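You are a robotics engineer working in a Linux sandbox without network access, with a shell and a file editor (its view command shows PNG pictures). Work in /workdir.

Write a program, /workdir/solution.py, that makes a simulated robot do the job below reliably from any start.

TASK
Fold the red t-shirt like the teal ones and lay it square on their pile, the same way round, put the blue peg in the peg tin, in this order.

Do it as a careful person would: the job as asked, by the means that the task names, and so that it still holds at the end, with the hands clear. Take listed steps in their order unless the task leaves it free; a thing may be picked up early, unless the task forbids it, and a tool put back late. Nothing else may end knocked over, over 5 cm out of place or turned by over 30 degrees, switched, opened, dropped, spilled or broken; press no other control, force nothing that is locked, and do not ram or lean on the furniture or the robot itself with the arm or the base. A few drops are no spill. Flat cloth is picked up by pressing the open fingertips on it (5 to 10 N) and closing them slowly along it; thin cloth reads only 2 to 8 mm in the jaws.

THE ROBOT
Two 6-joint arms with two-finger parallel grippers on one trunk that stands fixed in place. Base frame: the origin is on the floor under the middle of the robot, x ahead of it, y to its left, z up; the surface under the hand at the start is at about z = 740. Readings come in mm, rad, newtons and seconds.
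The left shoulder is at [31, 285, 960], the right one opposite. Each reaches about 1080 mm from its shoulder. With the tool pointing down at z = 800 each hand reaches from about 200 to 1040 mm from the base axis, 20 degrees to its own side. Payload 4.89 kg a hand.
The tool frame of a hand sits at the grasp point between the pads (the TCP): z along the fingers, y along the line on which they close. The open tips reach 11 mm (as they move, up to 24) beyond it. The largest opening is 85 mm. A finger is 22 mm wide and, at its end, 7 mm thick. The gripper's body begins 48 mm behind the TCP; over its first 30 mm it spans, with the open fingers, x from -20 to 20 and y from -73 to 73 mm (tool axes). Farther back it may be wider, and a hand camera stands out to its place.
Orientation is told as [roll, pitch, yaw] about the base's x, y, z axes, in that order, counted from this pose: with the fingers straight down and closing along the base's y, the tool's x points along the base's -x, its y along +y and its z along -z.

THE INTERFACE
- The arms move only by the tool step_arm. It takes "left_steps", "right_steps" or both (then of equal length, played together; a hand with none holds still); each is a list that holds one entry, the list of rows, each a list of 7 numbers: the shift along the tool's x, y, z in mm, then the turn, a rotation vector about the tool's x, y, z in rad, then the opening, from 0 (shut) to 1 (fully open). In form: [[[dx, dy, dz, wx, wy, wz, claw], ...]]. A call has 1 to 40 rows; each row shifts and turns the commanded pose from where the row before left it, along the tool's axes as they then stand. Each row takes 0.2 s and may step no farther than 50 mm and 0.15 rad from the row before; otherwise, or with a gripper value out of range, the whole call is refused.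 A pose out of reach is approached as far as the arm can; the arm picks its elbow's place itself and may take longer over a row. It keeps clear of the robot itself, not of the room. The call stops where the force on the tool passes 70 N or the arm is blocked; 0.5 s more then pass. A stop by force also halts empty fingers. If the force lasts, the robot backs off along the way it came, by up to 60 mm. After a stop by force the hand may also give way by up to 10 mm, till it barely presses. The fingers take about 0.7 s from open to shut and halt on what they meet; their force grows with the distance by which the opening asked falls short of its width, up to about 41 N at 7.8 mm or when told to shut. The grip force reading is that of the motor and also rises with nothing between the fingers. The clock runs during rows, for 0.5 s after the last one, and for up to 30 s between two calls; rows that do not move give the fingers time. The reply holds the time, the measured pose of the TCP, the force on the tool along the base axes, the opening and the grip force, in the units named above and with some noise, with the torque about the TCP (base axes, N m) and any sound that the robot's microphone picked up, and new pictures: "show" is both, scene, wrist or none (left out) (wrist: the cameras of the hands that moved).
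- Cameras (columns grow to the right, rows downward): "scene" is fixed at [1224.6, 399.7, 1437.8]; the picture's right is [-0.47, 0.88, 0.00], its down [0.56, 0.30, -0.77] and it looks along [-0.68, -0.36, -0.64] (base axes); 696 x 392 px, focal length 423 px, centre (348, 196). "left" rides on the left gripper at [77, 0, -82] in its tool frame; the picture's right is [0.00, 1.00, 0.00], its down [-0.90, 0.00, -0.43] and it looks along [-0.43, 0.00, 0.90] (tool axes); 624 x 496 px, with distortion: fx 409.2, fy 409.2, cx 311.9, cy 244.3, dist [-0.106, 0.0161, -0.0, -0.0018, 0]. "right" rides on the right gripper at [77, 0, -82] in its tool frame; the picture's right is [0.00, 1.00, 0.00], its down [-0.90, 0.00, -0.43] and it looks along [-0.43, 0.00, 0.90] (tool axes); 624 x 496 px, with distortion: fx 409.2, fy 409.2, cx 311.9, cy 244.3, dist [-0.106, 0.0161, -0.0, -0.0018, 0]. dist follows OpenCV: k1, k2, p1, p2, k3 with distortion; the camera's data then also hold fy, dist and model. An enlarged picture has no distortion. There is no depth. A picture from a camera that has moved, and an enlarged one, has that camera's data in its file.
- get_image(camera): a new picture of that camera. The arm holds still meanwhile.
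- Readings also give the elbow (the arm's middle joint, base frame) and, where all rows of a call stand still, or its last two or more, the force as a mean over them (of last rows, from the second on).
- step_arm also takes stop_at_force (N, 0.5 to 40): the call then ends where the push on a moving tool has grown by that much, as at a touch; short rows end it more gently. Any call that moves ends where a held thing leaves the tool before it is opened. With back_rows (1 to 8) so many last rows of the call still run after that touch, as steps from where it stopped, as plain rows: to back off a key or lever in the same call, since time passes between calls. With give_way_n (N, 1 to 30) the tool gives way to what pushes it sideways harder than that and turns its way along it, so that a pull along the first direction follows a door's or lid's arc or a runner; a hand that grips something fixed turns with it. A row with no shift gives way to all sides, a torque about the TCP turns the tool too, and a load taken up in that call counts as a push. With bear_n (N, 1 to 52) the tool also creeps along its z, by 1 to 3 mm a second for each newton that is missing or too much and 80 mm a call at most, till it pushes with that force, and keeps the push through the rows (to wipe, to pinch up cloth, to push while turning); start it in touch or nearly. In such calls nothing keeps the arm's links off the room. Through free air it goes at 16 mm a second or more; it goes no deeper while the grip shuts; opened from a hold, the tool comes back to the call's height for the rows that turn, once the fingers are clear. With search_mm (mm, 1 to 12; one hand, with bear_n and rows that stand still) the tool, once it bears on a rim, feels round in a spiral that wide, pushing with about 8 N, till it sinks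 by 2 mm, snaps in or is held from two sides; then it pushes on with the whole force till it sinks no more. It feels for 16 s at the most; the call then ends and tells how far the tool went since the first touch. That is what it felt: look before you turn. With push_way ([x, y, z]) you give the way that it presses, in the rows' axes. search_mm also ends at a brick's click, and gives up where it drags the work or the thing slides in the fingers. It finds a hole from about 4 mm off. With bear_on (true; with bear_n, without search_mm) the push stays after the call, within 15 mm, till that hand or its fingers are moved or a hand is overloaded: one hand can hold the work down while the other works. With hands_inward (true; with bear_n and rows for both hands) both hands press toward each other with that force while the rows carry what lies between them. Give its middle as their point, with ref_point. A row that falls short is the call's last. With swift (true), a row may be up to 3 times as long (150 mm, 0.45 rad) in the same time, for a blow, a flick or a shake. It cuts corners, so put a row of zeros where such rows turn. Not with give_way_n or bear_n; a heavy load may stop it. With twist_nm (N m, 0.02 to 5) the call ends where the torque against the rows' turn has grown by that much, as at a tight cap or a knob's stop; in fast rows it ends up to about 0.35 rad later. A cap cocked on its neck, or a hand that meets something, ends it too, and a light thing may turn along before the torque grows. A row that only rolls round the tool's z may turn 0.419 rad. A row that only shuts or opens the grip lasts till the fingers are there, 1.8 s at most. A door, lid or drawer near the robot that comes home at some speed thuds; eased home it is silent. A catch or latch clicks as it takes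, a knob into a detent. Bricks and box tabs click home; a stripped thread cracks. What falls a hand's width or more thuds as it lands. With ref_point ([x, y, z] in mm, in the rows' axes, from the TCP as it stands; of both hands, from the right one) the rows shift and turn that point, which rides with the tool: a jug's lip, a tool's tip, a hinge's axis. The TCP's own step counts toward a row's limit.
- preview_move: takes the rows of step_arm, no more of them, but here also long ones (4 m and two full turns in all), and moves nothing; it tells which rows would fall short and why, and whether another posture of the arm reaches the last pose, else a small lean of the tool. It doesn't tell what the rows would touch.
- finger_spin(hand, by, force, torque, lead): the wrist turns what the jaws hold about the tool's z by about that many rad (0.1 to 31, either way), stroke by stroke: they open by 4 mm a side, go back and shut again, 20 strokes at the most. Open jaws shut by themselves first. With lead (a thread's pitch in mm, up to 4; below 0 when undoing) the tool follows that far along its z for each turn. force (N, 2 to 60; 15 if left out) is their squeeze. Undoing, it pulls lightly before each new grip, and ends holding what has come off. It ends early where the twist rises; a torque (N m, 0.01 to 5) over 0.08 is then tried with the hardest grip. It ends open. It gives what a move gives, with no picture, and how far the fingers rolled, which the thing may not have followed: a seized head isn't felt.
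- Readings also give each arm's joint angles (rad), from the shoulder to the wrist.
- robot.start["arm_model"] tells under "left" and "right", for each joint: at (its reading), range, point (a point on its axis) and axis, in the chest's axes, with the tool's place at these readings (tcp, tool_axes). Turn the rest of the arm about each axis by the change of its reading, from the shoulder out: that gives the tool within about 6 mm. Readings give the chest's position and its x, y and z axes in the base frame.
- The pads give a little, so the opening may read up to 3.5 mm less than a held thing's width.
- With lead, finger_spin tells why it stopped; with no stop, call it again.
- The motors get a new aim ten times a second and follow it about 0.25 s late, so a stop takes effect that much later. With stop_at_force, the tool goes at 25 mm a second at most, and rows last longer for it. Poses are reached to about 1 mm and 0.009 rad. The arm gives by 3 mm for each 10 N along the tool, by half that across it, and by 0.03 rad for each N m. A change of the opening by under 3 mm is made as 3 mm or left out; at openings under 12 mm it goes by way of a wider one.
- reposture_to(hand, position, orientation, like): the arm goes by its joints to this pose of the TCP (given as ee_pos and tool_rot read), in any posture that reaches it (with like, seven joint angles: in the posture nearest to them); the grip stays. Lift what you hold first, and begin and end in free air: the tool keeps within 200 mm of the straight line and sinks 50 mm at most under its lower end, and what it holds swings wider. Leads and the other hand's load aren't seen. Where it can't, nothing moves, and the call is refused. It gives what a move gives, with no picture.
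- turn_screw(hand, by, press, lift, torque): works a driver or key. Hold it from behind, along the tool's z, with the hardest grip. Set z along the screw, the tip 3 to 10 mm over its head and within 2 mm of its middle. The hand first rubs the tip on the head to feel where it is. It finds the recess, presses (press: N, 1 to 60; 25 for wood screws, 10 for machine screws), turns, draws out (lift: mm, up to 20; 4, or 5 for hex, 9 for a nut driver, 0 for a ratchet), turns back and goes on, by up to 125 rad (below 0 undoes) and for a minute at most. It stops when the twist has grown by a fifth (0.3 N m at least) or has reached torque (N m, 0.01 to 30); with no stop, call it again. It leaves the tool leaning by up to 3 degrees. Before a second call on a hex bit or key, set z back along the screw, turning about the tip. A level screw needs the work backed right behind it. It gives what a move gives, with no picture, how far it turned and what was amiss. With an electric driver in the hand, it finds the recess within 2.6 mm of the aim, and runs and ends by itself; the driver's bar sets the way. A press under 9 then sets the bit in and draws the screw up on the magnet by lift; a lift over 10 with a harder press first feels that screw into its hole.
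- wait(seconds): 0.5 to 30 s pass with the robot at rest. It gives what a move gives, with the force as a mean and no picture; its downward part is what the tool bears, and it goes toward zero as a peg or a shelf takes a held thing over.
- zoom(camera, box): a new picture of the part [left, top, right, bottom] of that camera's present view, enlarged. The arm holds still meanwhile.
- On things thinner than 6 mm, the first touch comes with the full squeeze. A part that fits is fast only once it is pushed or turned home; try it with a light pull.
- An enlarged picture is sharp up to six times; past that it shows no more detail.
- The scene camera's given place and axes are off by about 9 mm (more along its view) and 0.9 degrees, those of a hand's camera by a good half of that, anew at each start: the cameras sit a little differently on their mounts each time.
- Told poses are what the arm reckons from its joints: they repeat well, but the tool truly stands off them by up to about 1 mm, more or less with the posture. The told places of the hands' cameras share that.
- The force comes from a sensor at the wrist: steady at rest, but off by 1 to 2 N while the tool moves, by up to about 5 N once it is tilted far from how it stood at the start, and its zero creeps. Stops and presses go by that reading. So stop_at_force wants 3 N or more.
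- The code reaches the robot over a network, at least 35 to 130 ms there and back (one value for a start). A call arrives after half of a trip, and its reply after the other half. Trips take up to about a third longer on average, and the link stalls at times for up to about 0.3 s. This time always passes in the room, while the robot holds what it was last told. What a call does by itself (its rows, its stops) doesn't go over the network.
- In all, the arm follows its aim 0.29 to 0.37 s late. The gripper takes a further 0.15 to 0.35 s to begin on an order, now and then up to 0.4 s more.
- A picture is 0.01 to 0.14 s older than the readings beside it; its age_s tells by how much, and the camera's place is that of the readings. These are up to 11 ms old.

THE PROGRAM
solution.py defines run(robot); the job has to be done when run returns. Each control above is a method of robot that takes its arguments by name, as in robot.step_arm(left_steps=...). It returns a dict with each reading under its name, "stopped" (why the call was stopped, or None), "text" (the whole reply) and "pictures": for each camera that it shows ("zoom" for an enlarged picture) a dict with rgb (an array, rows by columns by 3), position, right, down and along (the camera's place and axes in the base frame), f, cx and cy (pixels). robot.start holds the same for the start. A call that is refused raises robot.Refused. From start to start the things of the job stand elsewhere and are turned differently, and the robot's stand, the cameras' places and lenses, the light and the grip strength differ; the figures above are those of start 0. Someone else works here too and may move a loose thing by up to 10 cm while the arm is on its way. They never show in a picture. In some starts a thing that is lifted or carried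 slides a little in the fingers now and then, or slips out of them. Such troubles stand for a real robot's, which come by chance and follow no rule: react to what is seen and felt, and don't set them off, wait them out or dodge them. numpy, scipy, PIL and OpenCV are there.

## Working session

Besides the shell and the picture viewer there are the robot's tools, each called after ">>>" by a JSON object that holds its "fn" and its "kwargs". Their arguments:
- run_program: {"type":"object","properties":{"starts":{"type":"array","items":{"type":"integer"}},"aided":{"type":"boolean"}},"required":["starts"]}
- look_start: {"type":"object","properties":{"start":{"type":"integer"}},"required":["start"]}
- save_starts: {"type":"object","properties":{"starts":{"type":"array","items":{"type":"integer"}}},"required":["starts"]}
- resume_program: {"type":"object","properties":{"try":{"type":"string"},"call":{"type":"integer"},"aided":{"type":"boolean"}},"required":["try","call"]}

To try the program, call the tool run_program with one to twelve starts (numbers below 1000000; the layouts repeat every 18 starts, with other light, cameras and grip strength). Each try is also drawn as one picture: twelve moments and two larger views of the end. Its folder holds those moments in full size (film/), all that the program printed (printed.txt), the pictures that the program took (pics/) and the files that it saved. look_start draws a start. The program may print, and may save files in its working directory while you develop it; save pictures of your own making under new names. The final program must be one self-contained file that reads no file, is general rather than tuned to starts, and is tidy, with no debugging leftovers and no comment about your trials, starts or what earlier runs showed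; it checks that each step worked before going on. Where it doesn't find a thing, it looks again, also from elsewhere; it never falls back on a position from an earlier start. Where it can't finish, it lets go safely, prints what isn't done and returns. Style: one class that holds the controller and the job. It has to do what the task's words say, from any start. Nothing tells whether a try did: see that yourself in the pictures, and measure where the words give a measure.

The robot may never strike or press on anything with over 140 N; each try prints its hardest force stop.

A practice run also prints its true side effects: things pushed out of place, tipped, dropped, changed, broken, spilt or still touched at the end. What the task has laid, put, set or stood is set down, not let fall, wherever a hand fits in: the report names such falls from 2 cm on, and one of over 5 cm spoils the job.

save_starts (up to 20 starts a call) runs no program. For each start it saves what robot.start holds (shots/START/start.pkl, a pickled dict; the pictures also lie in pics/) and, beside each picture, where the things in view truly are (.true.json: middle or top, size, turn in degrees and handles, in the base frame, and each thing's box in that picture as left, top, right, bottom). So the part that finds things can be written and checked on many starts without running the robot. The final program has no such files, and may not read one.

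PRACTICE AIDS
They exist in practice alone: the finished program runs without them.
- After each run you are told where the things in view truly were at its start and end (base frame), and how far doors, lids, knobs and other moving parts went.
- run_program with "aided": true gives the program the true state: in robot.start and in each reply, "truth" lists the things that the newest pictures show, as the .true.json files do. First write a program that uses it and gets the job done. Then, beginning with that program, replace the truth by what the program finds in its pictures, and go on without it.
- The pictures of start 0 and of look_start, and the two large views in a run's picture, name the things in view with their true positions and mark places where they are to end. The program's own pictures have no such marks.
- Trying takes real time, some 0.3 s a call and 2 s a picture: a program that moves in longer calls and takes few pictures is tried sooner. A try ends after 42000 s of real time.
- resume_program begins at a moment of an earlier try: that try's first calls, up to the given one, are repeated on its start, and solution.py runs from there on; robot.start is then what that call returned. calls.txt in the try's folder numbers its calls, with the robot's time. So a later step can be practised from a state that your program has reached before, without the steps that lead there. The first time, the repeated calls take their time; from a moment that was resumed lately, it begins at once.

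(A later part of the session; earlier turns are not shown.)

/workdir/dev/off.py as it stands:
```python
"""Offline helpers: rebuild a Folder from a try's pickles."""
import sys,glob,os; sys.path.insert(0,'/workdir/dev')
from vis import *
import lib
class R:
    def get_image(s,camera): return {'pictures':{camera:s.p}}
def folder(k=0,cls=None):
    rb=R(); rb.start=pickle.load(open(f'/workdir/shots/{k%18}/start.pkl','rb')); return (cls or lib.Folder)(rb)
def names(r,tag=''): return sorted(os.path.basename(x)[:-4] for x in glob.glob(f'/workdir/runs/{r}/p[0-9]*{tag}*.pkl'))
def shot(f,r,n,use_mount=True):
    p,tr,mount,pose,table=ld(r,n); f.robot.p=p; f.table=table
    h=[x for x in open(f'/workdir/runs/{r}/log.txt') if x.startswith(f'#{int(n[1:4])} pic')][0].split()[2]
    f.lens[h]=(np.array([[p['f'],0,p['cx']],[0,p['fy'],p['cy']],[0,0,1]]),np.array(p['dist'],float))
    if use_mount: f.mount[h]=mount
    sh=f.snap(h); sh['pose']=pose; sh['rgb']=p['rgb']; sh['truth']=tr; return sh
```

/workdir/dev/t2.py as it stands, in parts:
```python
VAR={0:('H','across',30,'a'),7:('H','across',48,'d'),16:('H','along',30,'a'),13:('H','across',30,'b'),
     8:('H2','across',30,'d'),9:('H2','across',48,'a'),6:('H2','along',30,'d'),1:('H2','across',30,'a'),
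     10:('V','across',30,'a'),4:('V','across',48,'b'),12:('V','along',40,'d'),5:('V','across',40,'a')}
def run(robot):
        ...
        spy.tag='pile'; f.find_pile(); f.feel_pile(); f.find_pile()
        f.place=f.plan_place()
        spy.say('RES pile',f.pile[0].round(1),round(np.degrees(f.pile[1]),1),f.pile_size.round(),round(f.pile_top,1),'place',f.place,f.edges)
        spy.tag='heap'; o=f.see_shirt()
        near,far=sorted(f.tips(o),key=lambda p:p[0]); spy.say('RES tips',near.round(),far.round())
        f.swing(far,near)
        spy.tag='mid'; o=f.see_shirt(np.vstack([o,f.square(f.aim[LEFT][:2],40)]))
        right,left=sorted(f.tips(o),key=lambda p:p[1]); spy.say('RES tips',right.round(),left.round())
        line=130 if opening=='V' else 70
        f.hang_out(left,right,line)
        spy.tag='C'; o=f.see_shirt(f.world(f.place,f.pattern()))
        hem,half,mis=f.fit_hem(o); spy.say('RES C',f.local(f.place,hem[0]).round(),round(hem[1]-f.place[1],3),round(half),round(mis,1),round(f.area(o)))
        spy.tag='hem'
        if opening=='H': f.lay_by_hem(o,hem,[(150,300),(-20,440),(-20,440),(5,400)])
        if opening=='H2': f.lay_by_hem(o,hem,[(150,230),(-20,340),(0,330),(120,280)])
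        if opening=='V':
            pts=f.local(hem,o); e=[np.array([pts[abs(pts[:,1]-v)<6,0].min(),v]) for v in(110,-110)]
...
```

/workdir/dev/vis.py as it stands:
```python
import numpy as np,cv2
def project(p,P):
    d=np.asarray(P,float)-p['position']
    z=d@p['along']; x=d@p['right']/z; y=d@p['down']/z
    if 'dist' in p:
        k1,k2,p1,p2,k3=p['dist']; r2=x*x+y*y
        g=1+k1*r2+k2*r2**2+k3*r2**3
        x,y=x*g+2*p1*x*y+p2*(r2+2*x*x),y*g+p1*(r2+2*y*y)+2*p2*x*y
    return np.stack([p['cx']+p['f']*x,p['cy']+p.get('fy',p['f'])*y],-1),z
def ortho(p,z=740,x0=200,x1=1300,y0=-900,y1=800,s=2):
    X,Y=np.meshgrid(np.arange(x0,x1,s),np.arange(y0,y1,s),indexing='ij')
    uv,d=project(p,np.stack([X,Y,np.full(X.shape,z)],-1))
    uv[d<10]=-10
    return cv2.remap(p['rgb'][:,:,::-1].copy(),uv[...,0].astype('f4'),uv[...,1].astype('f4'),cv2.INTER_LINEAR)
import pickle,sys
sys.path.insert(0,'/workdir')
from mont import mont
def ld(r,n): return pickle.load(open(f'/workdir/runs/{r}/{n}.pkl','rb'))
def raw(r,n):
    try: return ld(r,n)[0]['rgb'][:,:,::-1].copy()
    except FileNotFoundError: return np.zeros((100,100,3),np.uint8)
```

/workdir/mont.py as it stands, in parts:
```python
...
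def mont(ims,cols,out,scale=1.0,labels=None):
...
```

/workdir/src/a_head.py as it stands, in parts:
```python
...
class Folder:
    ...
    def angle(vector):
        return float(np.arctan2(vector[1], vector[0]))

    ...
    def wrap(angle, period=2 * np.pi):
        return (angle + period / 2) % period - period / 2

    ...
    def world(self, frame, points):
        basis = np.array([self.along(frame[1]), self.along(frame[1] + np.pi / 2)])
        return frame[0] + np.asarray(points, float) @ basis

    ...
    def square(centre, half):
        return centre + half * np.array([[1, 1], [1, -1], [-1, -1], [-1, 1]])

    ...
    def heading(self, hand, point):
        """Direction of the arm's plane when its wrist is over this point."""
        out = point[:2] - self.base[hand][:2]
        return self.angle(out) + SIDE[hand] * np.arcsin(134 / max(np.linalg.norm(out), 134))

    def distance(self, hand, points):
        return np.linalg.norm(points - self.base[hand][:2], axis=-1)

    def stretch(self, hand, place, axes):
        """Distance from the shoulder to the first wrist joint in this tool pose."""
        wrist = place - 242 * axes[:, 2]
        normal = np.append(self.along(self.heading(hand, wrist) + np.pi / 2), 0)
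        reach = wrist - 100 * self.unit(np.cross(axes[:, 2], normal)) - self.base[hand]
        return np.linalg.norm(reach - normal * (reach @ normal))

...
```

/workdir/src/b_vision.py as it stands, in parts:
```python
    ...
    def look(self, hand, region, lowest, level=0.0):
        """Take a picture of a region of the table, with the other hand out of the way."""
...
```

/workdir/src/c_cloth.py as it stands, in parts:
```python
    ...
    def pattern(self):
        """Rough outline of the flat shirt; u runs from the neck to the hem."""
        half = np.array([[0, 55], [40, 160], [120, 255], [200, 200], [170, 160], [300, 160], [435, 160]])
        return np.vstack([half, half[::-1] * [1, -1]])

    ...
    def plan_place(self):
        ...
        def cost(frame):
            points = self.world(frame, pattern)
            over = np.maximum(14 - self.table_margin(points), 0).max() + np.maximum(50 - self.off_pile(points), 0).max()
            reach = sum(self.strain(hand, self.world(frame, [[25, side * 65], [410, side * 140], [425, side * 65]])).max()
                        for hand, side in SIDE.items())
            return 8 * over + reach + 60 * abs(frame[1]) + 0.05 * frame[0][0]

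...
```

View /workdir/v/a.png

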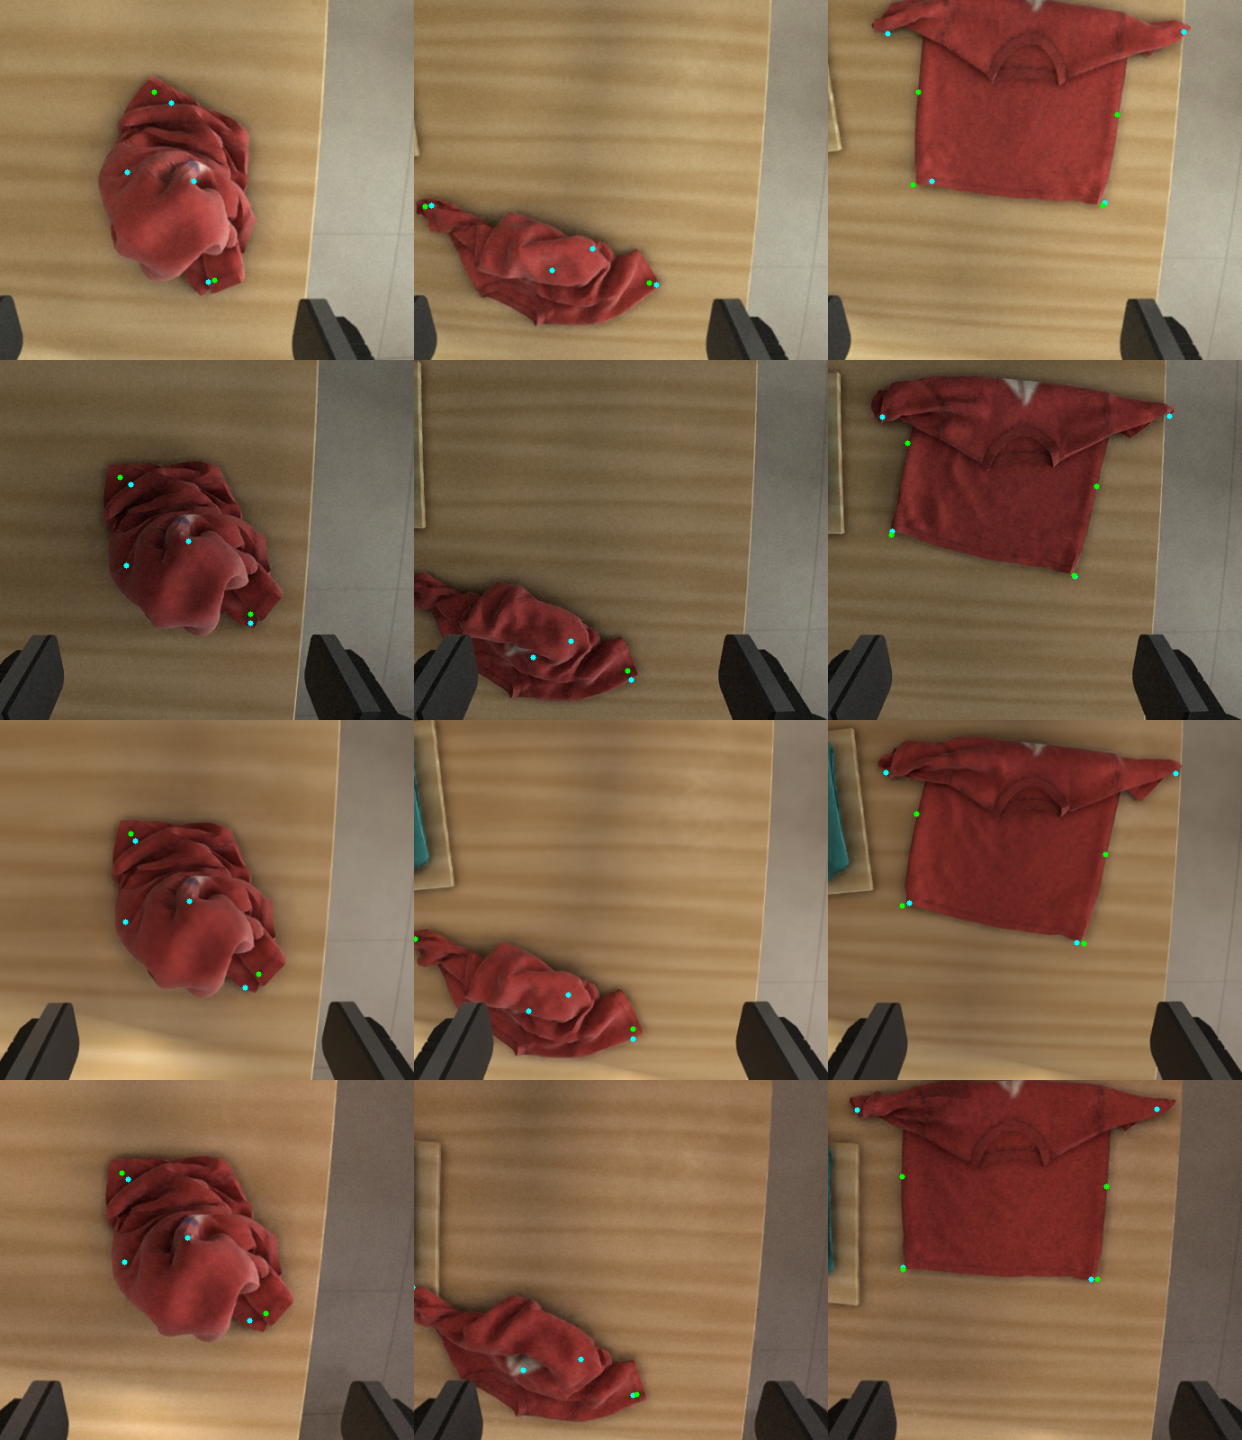

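```bash
cd /workdir; cat > dev/fake.py <<'E'
"""Kinematic dry run with made-up outlines: checks row limits, reach and code paths."""
import sys,json,pickle,os,numpy as np
from scipy.spatial.transform import Rotation as Rot
sys.path.insert(0,'/workdir'); import solution as S
R0=np.diag([-1.,1,-1])
GEO={0:(340,450,533,-210,7,842,307),1:(420,205,633,-461,-2,843,62),4:(270,560,452,-105,4,716,388),5:(320,640,522,-62,0,706,485),6:(270,660,470,27,0,651,518),7:(270,470,427,-181,0,743,320),8:(290,470,466,-164,0,767,304),
9:(330,500,520,-156,0,776,338),10:(350,510,554,-136,0,779,367),11:(420,505,616,-116,-7,906,404),12:(290,560,466,-116,0,752,435),13:(280,460,457,-179,0,757,315),16:(420,610,663,-12,-3,873,470),17:(420,508,629,-165,-1,876,334)}
def dense(p):
    p=np.vstack([p,p[:1]]); return np.vstack([np.linspace(a,b,int(np.linalg.norm(a-b)/1.5)+2) for a,b in zip(p,p[1:])])
class Fake:
    class Refused(Exception): pass
    def __init__(s,k):
        s.start=pickle.load(open(f'/workdir/shots/{k}/start.pkl','rb')); s.st=dict(s.start); s.st['text']=''; s.st['stopped']=None; s.k=k; s.worst={}
    def step_arm(s,swift=False,**kw):
        s.st=dict(s.st);m=3 if swift else 1; s.st['stopped']=None
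        for h in('left','right'):
            if h+'_steps' not in kw: continue
            rows=kw[h+'_steps'][0]; assert 1<=len(rows)<=40
            p=np.array(s.st[h+'_ee_pos']);R=Rot.from_euler('xyz',s.st[h+'_tool_rot']).as_matrix()@R0
            for i,r in enumerate(rows):
                r=np.array(r); assert np.linalg.norm(r[:3])<=50*m and np.linalg.norm(r[3:6])<=.15*m and 0<=r[6]<=1,(h,r)
                p=p+R@r[:3];R=R@Rot.from_rotvec(r[3:6]).as_matrix()
                f=s.f; st=f.stretch(h,p,R); lean=np.arccos(min(1,-R[2,2])); roll=f.wrap(f.angle(-R[:,0])-f.heading(h,p-242*R[:,2]))
                w=s.worst.setdefault((f.robot.tag,h[0]),[0,0,0,9999]); w[:]=max(w[0],st),max(w[1],lean),max(w[2],abs(roll)),min(w[3],f.distance(h,p[:2]))
                if 'stop_at_force' in kw and i>=len(rows)*0.4: s.st['stopped']='as much as was asked'; break
            s.st[h+'_ee_pos']=p.tolist();s.st[h+'_tool_rot']=Rot.from_matrix(R@R0).as_euler('xyz').tolist();s.st[h+'_gripper_width']=max(4,85*r[6])
        s.st['t']+=0.6+0.2*len(rows); return s.st
    def get_image(s,camera): return dict(s.st,pictures={camera:s.start['pictures'][camera]})
    def wait(s,seconds): return s.st
def patch(fk):
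    n,l,px,py,pa,hx,hy=GEO[fk.k]; F=S.Folder
    def survey(f):
        fk.f=f; f.edges={'near':n,'left':l,'right':l-1228}; f.seen={'shirt':f.square(np.array([hx,hy]),100.)}
    def find_pile(f): f.pile=(np.array([px,py],float),np.radians(pa)); f.pile_size=np.array([222.,186]); f.pile_top=52
    def find(f,hand,thing,region,lowest):
        f.look(hand,region,lowest); t=f.robot.tag
        if t=='heap': f._N=np.array([hx-95.,hy-35]); return dense(f.world((f._N,0.4),[[0,0],[60,80],[230,10],[230,-15],[120,-80],[30,-50]]))
        if t=='mid':
            a=f._T; d=np.linalg.norm(a-f._N); return dense(f.world((f._N,f.angle(a-f._N)),[[0,0],[60,80],[d+10,10],[d+10,-15],[120,-80],[30,-50]]))
        if t=='C': return dense(f.world(f.place,np.array([[0,255],[50,160],[300,160],[300,-160],[50,-160],[0,-255]])+[110,0]))
        if t=='flat': return dense(f.world(f.place,f.pattern()))
        if t=='side':
            f._n=getattr(f,'_n',0)+1
            return dense(f.world(f.place,f.pattern() if f._n<4 else [[0,93],[435,93],[435,-93],[0,-93]]))
        if t=='half': return dense(f.world(f.place,np.array([[0,93],[222,93],[222,-93],[0,-93]])+[222*(S.VAR[fk.k][3]=='d'),0]))
    sw=F._sw=getattr(F,'_sw',F.swing)
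    def swing(f,*a): sw(f,*a); f._T=f.aim['left'][:2].copy()
    F.survey,F.find_pile,F.feel_pile,F.find,F.swing=survey,find_pile,lambda f:None,find,swing
    F.blobs=lambda f,*a:[(f.square(f.pile[0],100),True)]
if __name__=='__main__':
    os.makedirs('/tmp/dry',exist_ok=True); os.chdir('/tmp/dry')
    for k in sys.argv[1:]:
        fk=Fake(int(k)); patch(fk); S.run(fk); f=fk.f
        print(k,'t',round(fk.st['t']),'place',(f.place[0]-[f.edges['near'],f.edges['left']]).round(),round(f.place[1],2),{k:np.round(v,2).tolist() for k,v in fk.worst.items() if v[0]>802 or v[1]>0.6 or v[2]>2.9 or v[3]<300})
        if 'Traceback' in open('log.txt').read(): print(open('log.txt').read()[-900:])
E
cat src/a_head.py src/b_vision.py src/c_cloth.py src/d_peg.py dev/hooks.py dev/t2.py > solution.py; python3 dev/fake.py 0 7 16 13 8 9 6 1 10 4 12 5
```

```text
ok
0 t 112 place [  20 -256] -0.1 {}
ok
7 t 122 place [  68 -224] -0.3 {('hem', 'l'): [615.83, 0.22, 2.07, 299.27]}
ok
16 t 107 place [  32 -224] -0.3 {('end', 'r'): [799.98, 0.81, 1.51, 449.39]}
ok
13 t 119 place [  56 -208] -0.4 {}
ok
8 t 116 place [  44 -208] -0.4 {}
ok
9 t 113 place [  32 -224] -0.3 {}
ok
6 t 121 place [  80 -208] -0.4 {}
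ok
1 t 123 place [  44 -280] 0.1 {('heap', 'l'): [799.98, 0.69, 1.67, 702.0], ('end', 'l'): [800.0, 1.33, 2.63, 589.1]}
ok
10 t 112 place [  32 -224] -0.3 {}
ok
4 t 111 place [  92 -248] -0.2 {}
ok
12 t 112 place [  68 -256] -0.2 {}
ok
5 t 105 place [  44 -280] -0.3 {}
```

```bash
cd /workdir; python3 - <<'E'
s=open('src/c_cloth.py').read()
s=s.replace("[170, 160], [300, 160], [435, 160]])","[170, 160],\n                         [235, 160], [300, 160], [365, 160], [435, 160]])")
s=s.replace("60 * abs(frame[1])","100 * abs(frame[1])")
open('src/c_cloth.py','w').write(s)
s=open('dev/t2.py').read()
s=s.replace("130 if opening=='V' else 70","125 if opening=='V' else 95")
open('dev/t2.py','w').write(s)
E
cat src/a_head.py src/b_vision.py src/c_cloth.py src/d_peg.py dev/hooks.py dev/t2.py > solution.py; python3 dev/fake.py 0 16 6 4
```

```text
ok
0 t 113 place [  20 -256] -0.1 {}
ok
16 t 107 place [  32 -224] -0.3 {('end', 'r'): [799.98, 0.81, 1.51, 449.39]}
ok
6 t 116 place [  80 -208] -0.4 {}
ok
4 t 114 place [  92 -248] -0.2 {}
```

>>> {"fn": "run_program", "kwargs": {"starts": [0,7,16,13,8,9,6,1,10,4,12,5], "aided": true}}

```text
start 0: the program ran to its end; ended at 122 s after 78 calls; force stops 0; side effects: none; picture: runs/007_start0/film.png
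truly, at the start (base frame, mm): red t-shirt middle [842.0, 307.0, 778.0], its own corners (two of the hem, then the upper outer ends) [[819.0, 238.0, 741.0], [829.0, 311.0, 741.0], [948.0, 328.0, 741.0], [746.0, 287.0, 741.0]], the middle of its top edge [876.0, 380.0, 747.0], 19% lying open; blue peg middle [483.0, -414.0, 758.0], turned 110.0 degrees; linen tin top [617.0, -414.0, 754.0], turned 100.0 degrees; peg tin middle [617.0, -414.0, 764.0], turned 100.0 degrees; folded teal t-shirt middle [533.0, -210.0, 781.0], turned -83.0 degrees; linen board middle [539.0, -280.0, 745.0], turned -84.0 degrees; folded teal t-shirt middle [535.0, -214.0, 760.0], turned -86.0 degrees
truly, at the end (base frame, mm): red t-shirt middle [596.0, 189.0, 748.0], its own corners (two of the hem, then the upper outer ends) [[808.0, 320.0, 742.0], [788.0, 93.0, 744.0], [531.0, 160.0, 758.0], [516.0, 247.0, 768.0]], the middle of its top edge [396.0, 200.0, 742.0], 59% lying open; blue peg middle [483.0, -414.0, 758.0], turned 110.0 degrees; linen tin top [617.0, -414.0, 754.0], turned 100.0 degrees; folded teal t-shirt middle [533.0, -210.0, 781.0], turned -83.0 degrees; folded teal t-shirt middle [535.0, -214.0, 760.0], turned -86.0 degrees
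FAIL side an arm fell short of its aim

start 7: the program ran to its end; ended at 123 s after 76 calls; force stops 0; side effects: none; picture: runs/007_start7/film.png
truly, at the start (base frame, mm): red t-shirt middle [743.0, 320.0, 778.0], its own corners (two of the hem, then the upper outer ends) [[757.0, 248.0, 741.0], [730.0, 317.0, 741.0], [826.0, 389.0, 741.0], [669.0, 256.0, 741.0]], the middle of its top edge [738.0, 399.0, 747.0], 19% lying open; blue peg middle [372.0, -373.0, 758.0], turned -101.0 degrees; linen tin top [462.0, -441.0, 753.0], turned -103.0 degrees; peg tin middle [462.0, -443.0, 763.0], turned -103.0 degrees; folded teal t-shirt middle [428.0, -181.0, 781.0], turned -91.0 degrees; linen board middle [425.0, -251.0, 745.0], turned -92.0 degrees; folded teal t-shirt middle [427.0, -191.0, 760.0], turned -93.0 degrees
truly, at the end (base frame, mm): red t-shirt middle [548.0, 163.0, 749.0], its own corners (two of the hem, then the upper outer ends) [[767.0, 243.0, 752.0], [700.0, -30.0, 742.0], [456.0, 169.0, 751.0], [486.0, 215.0, 760.0]], the middle of its top edge [355.0, 201.0, 742.0], 57% lying open; blue peg middle [372.0, -373.0, 758.0], turned -101.0 degrees; linen tin top [462.0, -441.0, 753.0], turned -103.0 degrees; folded teal t-shirt middle [428.0, -181.0, 781.0], turned -91.0 degrees; folded teal t-shirt middle [427.0, -191.0, 760.0], turned -93.0 degrees
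FAIL side an arm fell short of its aim

start 16: the program ran to its end; ended at 44 s after 31 calls; force stops 0; side effects: child tee is still touched; picture: runs/007_start16/film.png
truly, at the start (base frame, mm): red t-shirt middle [873.0, 470.0, 778.0], its own corners (two of the hem, then the upper outer ends) [[887.0, 398.0, 741.0], [860.0, 467.0, 741.0], [956.0, 539.0, 741.0], [799.0, 406.0, 741.0]], the middle of its top edge [868.0, 550.0, 747.0], 19% lying open; blue peg middle [525.0, -181.0, 758.0], turned 150.0 degrees; linen tin top [704.0, -252.0, 754.0], turned 63.0 degrees; folded teal t-shirt middle [663.0, -12.0, 781.0], turned -94.0 degrees; folded teal t-shirt middle [661.0, -25.0, 760.0], turned -97.0 degrees; linen board middle [655.0, -82.0, 745.0], turned -95.0 degrees; peg tin middle [704.0, -252.0, 764.0], turned 63.0 degrees
truly, at the end (base frame, mm): red t-shirt middle [907.0, 233.0, 764.0], its own corners (two of the hem, then the upper outer ends) [[888.0, 306.0, 741.0], [934.0, 260.0, 746.0], [872.0, 50.0, 780.0], [916.0, 445.0, 742.0]], the middle of its top edge [1009.0, 213.0, 742.0], 34% lying open; blue peg middle [525.0, -181.0, 758.0], turned 150.0 degrees; linen tin top [704.0, -252.0, 754.0], turned 63.0 degrees; folded teal t-shirt middle [663.0, -12.0, 781.0], turned -94.0 degrees; folded teal t-shirt middle [661.0, -25.0, 760.0], turned -97.0 degrees; linen board middle [655.0, -82.0, 745.0], turned -95.0 degrees; peg tin middle [704.0, -252.0, 764.0], turned 63.0 degrees
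FAIL heap an arm fell short of its aim

start 13: the program ran to its end; ended at 123 s after 92 calls; force stops 0; side effects: none; picture: runs/007_start13/film.png
truly, at the start (base frame, mm): red t-shirt middle [757.0, 315.0, 778.0], its own corners (two of the hem, then the upper outer ends) [[786.0, 247.0, 741.0], [745.0, 309.0, 741.0], [823.0, 400.0, 741.0], [698.0, 237.0, 741.0]], the middle of its top edge [735.0, 392.0, 747.0], 19% lying open; blue peg middle [424.0, -362.0, 758.0], turned -18.0 degrees; linen tin top [555.0, -368.0, 754.0], turned -84.0 degrees; folded teal t-shirt middle [455.0, -186.0, 781.0], turned -82.0 degrees; folded teal t-shirt middle [457.0, -189.0, 760.0], turned -85.0 degrees; linen board middle [462.0, -255.0, 745.0], turned -84.0 degrees; peg tin middle [555.0, -368.0, 764.0], turned -84.0 degrees
truly, at the end (base frame, mm): red t-shirt middle [528.0, 178.0, 745.0], its own corners (two of the hem, then the upper outer ends) [[776.0, 251.0, 748.0], [694.0, -23.0, 749.0], [399.0, 28.0, 741.0], [499.0, 355.0, 747.0]], the middle of its top edge [339.0, 234.0, 742.0], 93% lying open; blue peg middle [424.0, -362.0, 758.0], turned -18.0 degrees; linen tin top [555.0, -368.0, 754.0], turned -84.0 degrees; peg tin middle [555.0, -368.0, 764.0], turned -84.0 degrees; linen board middle [462.0, -255.0, 745.0], turned -84.0 degrees; folded teal t-shirt middle [455.0, -186.0, 781.0], turned -82.0 degrees; folded teal t-shirt middle [457.0, -189.0, 760.0], turned -85.0 degrees
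FAIL flat the shirt isn't to be seen

start 8: the program ran to its end; ended at 142 s after 89 calls; force stops 0; side effects: linen board was pushed out of place; child tee is still touched; picture: runs/007_start8/film.png
truly, at the start (base frame, mm): red t-shirt middle [767.0, 304.0, 778.0], its own corners (two of the hem, then the upper outer ends) [[777.0, 231.0, 741.0], [754.0, 302.0, 741.0], [855.0, 367.0, 741.0], [689.0, 245.0, 741.0]], the middle of its top edge [768.0, 384.0, 747.0], 19% lying open; blue peg middle [411.0, -429.0, 757.0], turned 109.0 degrees; linen tin top [548.0, -386.0, 754.0], turned -25.0 degrees; peg tin middle [548.0, -386.0, 764.0], turned -25.0 degrees; folded teal t-shirt middle [464.0, -168.0, 781.0], turned -85.0 degrees; linen board middle [468.0, -238.0, 745.0], turned -86.0 degrees; folded teal t-shirt middle [466.0, -174.0, 760.0], turned -87.0 degrees
truly, at the end (base frame, mm): red t-shirt middle [529.0, 154.0, 748.0], its own corners (two of the hem, then the upper outer ends) [[749.0, 147.0, 755.0], [717.0, 3.0, 750.0], [468.0, 185.0, 761.0], [420.0, 155.0, 754.0]], the middle of its top edge [356.0, 218.0, 743.0], 54% lying open; blue peg middle [412.0, -428.0, 748.0], turned 108.0 degrees; linen tin top [550.0, -329.0, 754.0], turned -26.0 degrees; folded teal t-shirt middle [470.0, -111.0, 781.0], turned -85.0 degrees; folded teal t-shirt middle [472.0, -116.0, 760.0], turned -88.0 degrees; linen board middle [473.0, -180.0, 745.0], turned -86.0 degrees
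FAIL end the right hand holds no cloth

start 9: the program ran to its end; ended at 146 s after 87 calls; force stops 0; side effects: child tee is still touched; picture: runs/007_start9/film.png
truly, at the start (base frame, mm): red t-shirt middle [776.0, 338.0, 778.0], its own corners (two of the hem, then the upper outer ends) [[755.0, 268.0, 741.0], [763.0, 342.0, 741.0], [881.0, 362.0, 741.0], [681.0, 316.0, 741.0]], the middle of its top edge [808.0, 412.0, 747.0], 19% lying open; blue peg middle [406.0, -308.0, 758.0], turned 151.0 degrees; linen tin top [571.0, -403.0, 754.0], turned 179.0 degrees; folded teal t-shirt middle [522.0, -155.0, 781.0], turned -92.0 degrees; folded teal t-shirt middle [520.0, -166.0, 760.0], turned -95.0 degrees; linen board middle [517.0, -225.0, 745.0], turned -93.0 degrees; peg tin middle [571.0, -403.0, 764.0], turned 179.0 degrees
truly, at the end (base frame, mm): red t-shirt middle [606.0, 234.0, 749.0], its own corners (two of the hem, then the upper outer ends) [[762.0, 342.0, 742.0], [800.0, 125.0, 746.0], [539.0, 264.0, 770.0], [536.0, 292.0, 758.0]], the middle of its top edge [421.0, 209.0, 742.0], 49% lying open; blue peg middle [406.0, -308.0, 758.0], turned 151.0 degrees; linen tin top [571.0, -403.0, 754.0], turned 179.0 degrees; folded teal t-shirt middle [522.0, -155.0, 781.0], turned -92.0 degrees; folded teal t-shirt middle [520.0, -166.0, 760.0], turned -95.0 degrees; linen board middle [517.0, -225.0, 745.0], turned -93.0 degrees
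FAIL end the left hand holds no cloth

start 6: the program ran to its end; ended at 38 s after 31 calls; force stops 0; side effects: child tee is still touched; picture: runs/007_start6/film.png
truly, at the start (base frame, mm): red t-shirt middle [651.0, 518.0, 778.0], its own corners (two of the hem, then the upper outer ends) [[669.0, 446.0, 741.0], [639.0, 514.0, 741.0], [731.0, 591.0, 741.0], [580.0, 450.0, 741.0]], the middle of its top edge [642.0, 597.0, 747.0], 18% lying open; blue peg middle [451.0, -310.0, 748.0], turned 177.0 degrees; linen tin top [543.0, -167.0, 754.0], turned -92.0 degrees; folded teal t-shirt middle [470.0, 27.0, 781.0], turned -90.0 degrees; peg tin middle [543.0, -167.0, 764.0], turned -92.0 degrees; folded teal t-shirt middle [468.0, 18.0, 760.0], turned -93.0 degrees; linen board middle [467.0, -43.0, 745.0], turned -92.0 degrees
truly, at the end (base frame, mm): red t-shirt middle [708.0, 284.0, 765.0], its own corners (two of the hem, then the upper outer ends) [[670.0, 348.0, 741.0], [732.0, 305.0, 741.0], [681.0, 99.0, 773.0], [703.0, 499.0, 744.0]], the middle of its top edge [810.0, 270.0, 742.0], 34% lying open; blue peg middle [451.0, -310.0, 748.0], turned 177.0 degrees; linen tin top [543.0, -167.0, 754.0], turned -92.0 degrees; folded teal t-shirt middle [470.0, 27.0, 781.0], turned -90.0 degrees; folded teal t-shirt middle [468.0, 18.0, 760.0], turned -93.0 degrees; linen board middle [467.0, -43.0, 745.0], turned -92.0 degrees; peg tin middle [543.0, -167.0, 764.0], turned -92.0 degrees
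FAIL heap an arm fell short of its aim

start 1: the program ran to its end; ended at 201 s after 124 calls; force stops 0; side effects: none; picture: runs/007_start1/film.png
truly, at the start (base frame, mm): red t-shirt middle [843.0, 62.0, 778.0], its own corners (two of the hem, then the upper outer ends) [[847.0, -11.0, 741.0], [830.0, 62.0, 741.0], [936.0, 119.0, 741.0], [761.0, 10.0, 741.0]], the middle of its top edge [850.0, 142.0, 747.0], 19% lying open; blue peg middle [524.0, -719.0, 748.0], turned -11.0 degrees; linen tin top [645.0, -687.0, 754.0], turned 40.0 degrees
truly, at the end (base frame, mm): red t-shirt middle [648.0, -454.0, 795.0], its own corners (two of the hem, then the upper outer ends) [[753.0, -367.0, 752.0], [727.0, -547.0, 773.0], [611.0, -504.0, 809.0], [555.0, -350.0, 769.0]], the middle of its top edge [703.0, -466.0, 829.0], 35% lying open; blue peg middle [524.0, -719.0, 748.0], turned -11.0 degrees; linen tin top [645.0, -687.0, 754.0], turned 40.0 degrees
ok

start 10: the program ran to its end; ended at 74 s after 48 calls; force stops 0; side effects: child tee is still touched; picture: runs/007_start10/film.png
truly, at the start (base frame, mm): red t-shirt middle [779.0, 367.0, 778.0], its own corners (two of the hem, then the upper outer ends) [[787.0, 295.0, 741.0], [766.0, 366.0, 741.0], [868.0, 429.0, 741.0], [700.0, 311.0, 741.0]], the middle of its top edge [782.0, 448.0, 747.0], 18% lying open; blue peg middle [460.0, -380.0, 748.0], turned 177.0 degrees; linen tin top [608.0, -333.0, 754.0], turned -98.0 degrees; folded teal t-shirt middle [557.0, -132.0, 781.0], turned -97.0 degrees; folded teal t-shirt middle [554.0, -146.0, 760.0], turned -99.0 degrees; peg tin middle [608.0, -333.0, 764.0], turned -98.0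 degrees; linen board middle [546.0, -201.0, 745.0], turned -98.0 degrees
truly, at the end (base frame, mm): red t-shirt middle [456.0, 191.0, 754.0], its own corners (two of the hem, then the upper outer ends) [[623.0, 140.0, 744.0], [504.0, 79.0, 762.0], [380.0, 10.0, 745.0], [550.0, 416.0, 746.0]], the middle of its top edge [422.0, 196.0, 777.0], 50% lying open; blue peg middle [460.0, -380.0, 748.0], turned 177.0 degrees; linen tin top [608.0, -333.0, 754.0], turned -98.0 degrees; folded teal t-shirt middle [557.0, -132.0, 781.0], turned -97.0 degrees; folded teal t-shirt middle [554.0, -146.0, 760.0], turned -99.0 degrees; linen board middle [546.0, -201.0, 745.0], turned -98.0 degrees
FAIL hem the left hand holds no cloth

start 4: the program ran to its end; ended at 84 s after 58 calls; force stops 0; side effects: none; picture: runs/007_start4/film.png
truly, at the start (base frame, mm): red t-shirt middle [716.0, 388.0, 778.0], its own corners (two of the hem, then the upper outer ends) [[732.0, 316.0, 741.0], [703.0, 384.0, 741.0], [798.0, 459.0, 741.0], [644.0, 322.0, 741.0]], the middle of its top edge [710.0, 467.0, 747.0], 18% lying open; blue peg middle [452.0, -405.0, 748.0], turned -141.0 degrees; linen tin top [344.0, -330.0, 754.0], turned 32.0 degrees; folded teal t-shirt middle [452.0, -105.0, 781.0], turned -86.0 degrees; linen board middle [454.0, -175.0, 745.0], turned -88.0 degrees; folded teal t-shirt middle [454.0, -112.0, 760.0], turned -89.0 degrees; peg tin middle [344.0, -330.0, 764.0], turned 32.0 degrees
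truly, at the end (base frame, mm): red t-shirt middle [419.0, 289.0, 749.0], its own corners (two of the hem, then the upper outer ends) [[624.0, 270.0, 745.0], [430.0, 92.0, 753.0], [320.0, 121.0, 761.0], [526.0, 514.0, 750.0]], the middle of its top edge [386.0, 336.0, 756.0], 55% lying open; blue peg middle [452.0, -405.0, 748.0], turned -141.0 degrees; linen tin top [344.0, -330.0, 754.0], turned 32.0 degrees; peg tin middle [344.0, -330.0, 764.0], turned 32.0 degrees; linen board middle [454.0, -175.0, 745.0], turned -88.0 degrees; folded teal t-shirt middle [452.0, -105.0, 781.0], turned -86.0 degrees; folded teal t-shirt middle [454.0, -112.0, 760.0], turned -89.0 degrees
FAIL flat not flat

start 12: the program ran to its end; ended at 151 s after 89 calls; force stops 0; side effects: child tee is still touched; picture: runs/007_start12/film.png
truly, at the start (base frame, mm): red t-shirt middle [752.0, 435.0, 778.0], its own corners (two of the hem, then the upper outer ends) [[765.0, 362.0, 741.0], [739.0, 432.0, 741.0], [836.0, 503.0, 741.0], [677.0, 372.0, 741.0]], the middle of its top edge [748.0, 514.0, 747.0], 19% lying open; blue peg middle [378.0, -349.0, 758.0], turned 104.0 degrees; linen tin top [534.0, -312.0, 754.0], turned -94.0 degrees; folded teal t-shirt middle [468.0, -115.0, 781.0], turned -92.0 degrees; folded teal t-shirt middle [466.0, -126.0, 760.0], turned -95.0 degrees; linen board middle [462.0, -185.0, 745.0], turned -94.0 degrees; peg tin middle [534.0, -312.0, 764.0], turned -94.0 degrees
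truly, at the end (base frame, mm): red t-shirt middle [547.0, 272.0, 751.0], its own corners (two of the hem, then the upper outer ends) [[749.0, 310.0, 742.0], [699.0, 115.0, 752.0], [512.0, 303.0, 774.0], [456.0, 308.0, 750.0]], the middle of its top edge [379.0, 350.0, 742.0], 39% lying open; blue peg middle [378.0, -349.0, 758.0], turned 104.0 degrees; linen tin top [534.0, -312.0, 754.0], turned -94.0 degrees; folded teal t-shirt middle [468.0, -115.0, 781.0], turned -92.0 degrees; folded teal t-shirt middle [466.0, -126.0, 760.0], turned -95.0 degrees; linen board middle [462.0, -185.0, 745.0], turned -94.0 degrees
FAIL end the right hand holds no cloth

start 5: the program ran to its end; ended at 70 s after 48 calls; force stops 0; side effects: child tee is still touched; picture: runs/007_start5/film.png
truly, at the start (base frame, mm): red t-shirt middle [706.0, 485.0, 778.0], its own corners (two of the hem, then the upper outer ends) [[688.0, 414.0, 741.0], [693.0, 488.0, 741.0], [810.0, 513.0, 741.0], [612.0, 459.0, 741.0]], the middle of its top edge [735.0, 560.0, 747.0], 18% lying open; blue peg middle [427.0, -268.0, 758.0], turned 51.0 degrees; linen tin top [578.0, -292.0, 754.0], turned -8.0 degrees; folded teal t-shirt middle [522.0, -65.0, 781.0], turned -87.0 degrees; folded teal t-shirt middle [522.0, -72.0, 760.0], turned -90.0 degrees; linen board middle [522.0, -135.0, 745.0], turned -89.0 degrees; peg tin middle [578.0, -292.0, 764.0], turned -8.0 degrees
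truly, at the end (base frame, mm): red t-shirt middle [478.0, 294.0, 753.0], its own corners (two of the hem, then the upper outer ends) [[691.0, 286.0, 744.0], [499.0, 119.0, 750.0], [391.0, 104.0, 749.0], [542.0, 519.0, 746.0]], the middle of its top edge [471.0, 289.0, 794.0], 54% lying open; blue peg middle [427.0, -268.0, 758.0], turned 51.0 degrees; linen tin top [578.0, -292.0, 754.0], turned -8.0 degrees; folded teal t-shirt middle [522.0, -65.0, 781.0], turned -87.0 degrees; folded teal t-shirt middle [522.0, -72.0, 760.0], turned -90.0 degrees; linen board middle [522.0, -135.0, 745.0], turned -89.0 degrees
FAIL hem the left hand holds no cloth
```

```bash
cd /workdir; for k in 0 7 16 13 8 9 6 1 10 4 12 5; do echo "== $k"; grep RES runs/007_start$k/log.txt | grep -v "tips\|pile" | tr '\n' ';' | cut -c1-330; echo; grep -B1 -m1 Traceback runs/007_start$k/log.txt | head -1 | cut -c1-330; done
cat > dev/sheet.py <<'E'
import sys; sys.path.insert(0,'/workdir/dev')
from off import *
def top(r,n,c,half=(300,330),s=2,z=744):
    """Top view (far side up, left on the left) of a hand picture."""
    p=ld(r,n)[0]
    if 'dist' not in p: return cv2.resize(p['rgb'][:,130:566,::-1].copy(),(int(2*half[1]/s),int(2*half[0]/s)))
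    return ortho(p,z,c[0]-half[0],c[0]+half[0],c[1]-half[1],c[1]+half[1],s)[::-1,::-1].copy()
def centre(r,n):
    tr=ld(r,n)[1] or []
    t=[x for x in tr if 'red' in x['name']]
    return t[0]['centre'][:2] if t else (600,200)
if __name__=='__main__':
    run,tags,ks=sys.argv[1],sys.argv[2].split(','),sys.argv[3:]
    rows=[]
    for k in ks:
        r=f'{run}_start{k}'; ns=[n for t in tags for n in names(r,'_'+t)]
        ims=[top(r,n,centre(r,n),(270,290),2) for n in ns[:7]]
        for i,n in zip(ims,ns): cv2.putText(i,f'{k} {n}',(3,14),0,0.45,(255,255,255),1)
        rows.append(ims)
    w=max(map(len,rows)); mont([i for r in rows for i in r+[np.zeros((10,10,3),'u1')]*(w-len(r))],w,'/workdir/v/a.png')
E
python3 dev/sheet.py 007 C,flat,side 0 7 8 9 1 12
```

```text
== 0
RES 0 ('H', 'across', 30, 'a');RES C [349. -41.] -0.204 150 2.3 94112;RES flat [-5.  6.] -0.002 435 153 1.7 133558;

#77 t=121.6 real 2117 n=9 l [553, 240, 1173] F [-0.1, 0.3, 0.6] w 85.2; r [522, 192, 878] F [0.2, -0.6, -0.4] w 30.0; left hand out of reach, approached as far as the arm can: row 3 (row 3: the arm would meet the other arm; short by 46.0 mm and 0.0
== 7
RES 7 ('H', 'across', 48, 'd');RES C [349. -22.] -0.077 160 1.4 99731;RES flat [-8. -5.] 0.028 439 159 2.5 139237;

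#75 t=123.2 real 2022 n=9 l [526, 235, 1158] F [-0.1, -0.2, -0.1] w 85.0; r [469, 188, 876] F [-0.6, 0.0, -0.4] w 30.2; left hand out of reach, approached as far as the arm can: row 3 (row 3: the arm would meet the other arm; short by 60.0 mm and 0.0 right hand out of reach, approached as far as the arm can: row 3 (row 3: the ar
== 16
RES 16 ('H', 'along', 30, 'a');

#30 t=44.2 real 641 n=23 l [873, 51, 805] F [-1.0, 1.0, -0.3] w 5.5; left hand out of reach, approached as far as the arm can: row 22 (row 22: the arm would meet the other arm; short by 27.0 mm and 0
== 13
RES 13 ('H', 'across', 30, 'b');RES C [370. -15.] -0.023 162 1.2 107168;

#91 pic left flat [[776, 251, 748], [694, -23, 749], [399, 28, 741], [499, 355, 747]] [339, 234, 742] 777
== 8
RES 8 ('H2', 'across', 30, 'd');RES C [348. -51.] -0.168 154 1.6 94031;RES flat [ -0. -22.] 0.04 424 155 2.3 140377;RES strip 448 215;

#88 t=142.4 real 2206 n=1 l [394, 274, 768] F [-1.6, 0.1, 6.6] w 2.4; r [349, 132, 767] F [0.0, -0.2, 4.1] w 0.4;
== 9
RES 9 ('H2', 'across', 48, 'a');RES C [344. -40.] -0.204 154 1.8 95785;RES flat [-1.  8.] -0.005 431 153 4.1 137197;RES strip 423 247;

#86 t=145.8 real 2257 n=1 l [598, 333, 768] F [0.3, 0.4, 0.0] w 0.0; r [580, 184, 769] F [-0.7, 0.0, 3.5] w 6.8;
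== 6
RES 6 ('H2', 'along', 30, 'd');

#30 t=38.3 real 490 n=19 l [683, 97, 801] F [0.4, -0.2, -0.7] w 4.4; left hand out of reach, approached as far as the arm can: row 18 (row 18: the arm would meet the other arm; short by 15.0 mm and 0
== 1
RES 1 ('H2', 'across', 30, 'a');RES C [355. -13.] -0.077 160 1.7 102643;RES flat [-8.  9.] -0.02 443 159 1.0 147547;RES strip 446 193;RES done [ -87. -131.] [136. 148.] [110.  93.];

== 10
RES 10 ('V', 'across', 30, 'a');RES C [374. -55.] -0.131 153 2.1 92816;

#47 t=74.3 real 1366 n=8 l [462, 340, 825] F [0.9, -0.3, 0.0] w 0.0; r [378, 155, 826] F [0.6, 0.0, 0.5] w 2.4;
== 4
RES 4 ('V', 'across', 48, 'b');RES C [383. -50.] -0.214 158 1.8 100963;RES flat [-9. 86.] -0.833 266 163 4.7 81957;

RES flat [-9. 86.] -0.833 266 163 4.7 81957
== 12
RES 12 ('V', 'along', 40, 'd');RES C [384. -54.] -0.224 159 1.7 101040;RES flat [-44.  37.] -0.205 430 160 1.4 142567;RES strip 434 203;

#88 t=150.5 real 2393 n=1 l [526, 336, 772] F [0.9, -0.4, 8.9] w 8.7; r [490, 189, 766] F [-0.5, 0.1, -0.2] w 0.0;
== 5
RES 5 ('V', 'across', 40, 'a');RES C [374. -25.] -0.017 159 1.3 96963;

#47 t=70.3 real 1299 n=6 l [465, 421, 824] F [-0.1, -0.3, -0.4] w 0.0; r [401, 229, 824] F [1.0, -0.1, -0.5] w 3.0;
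```

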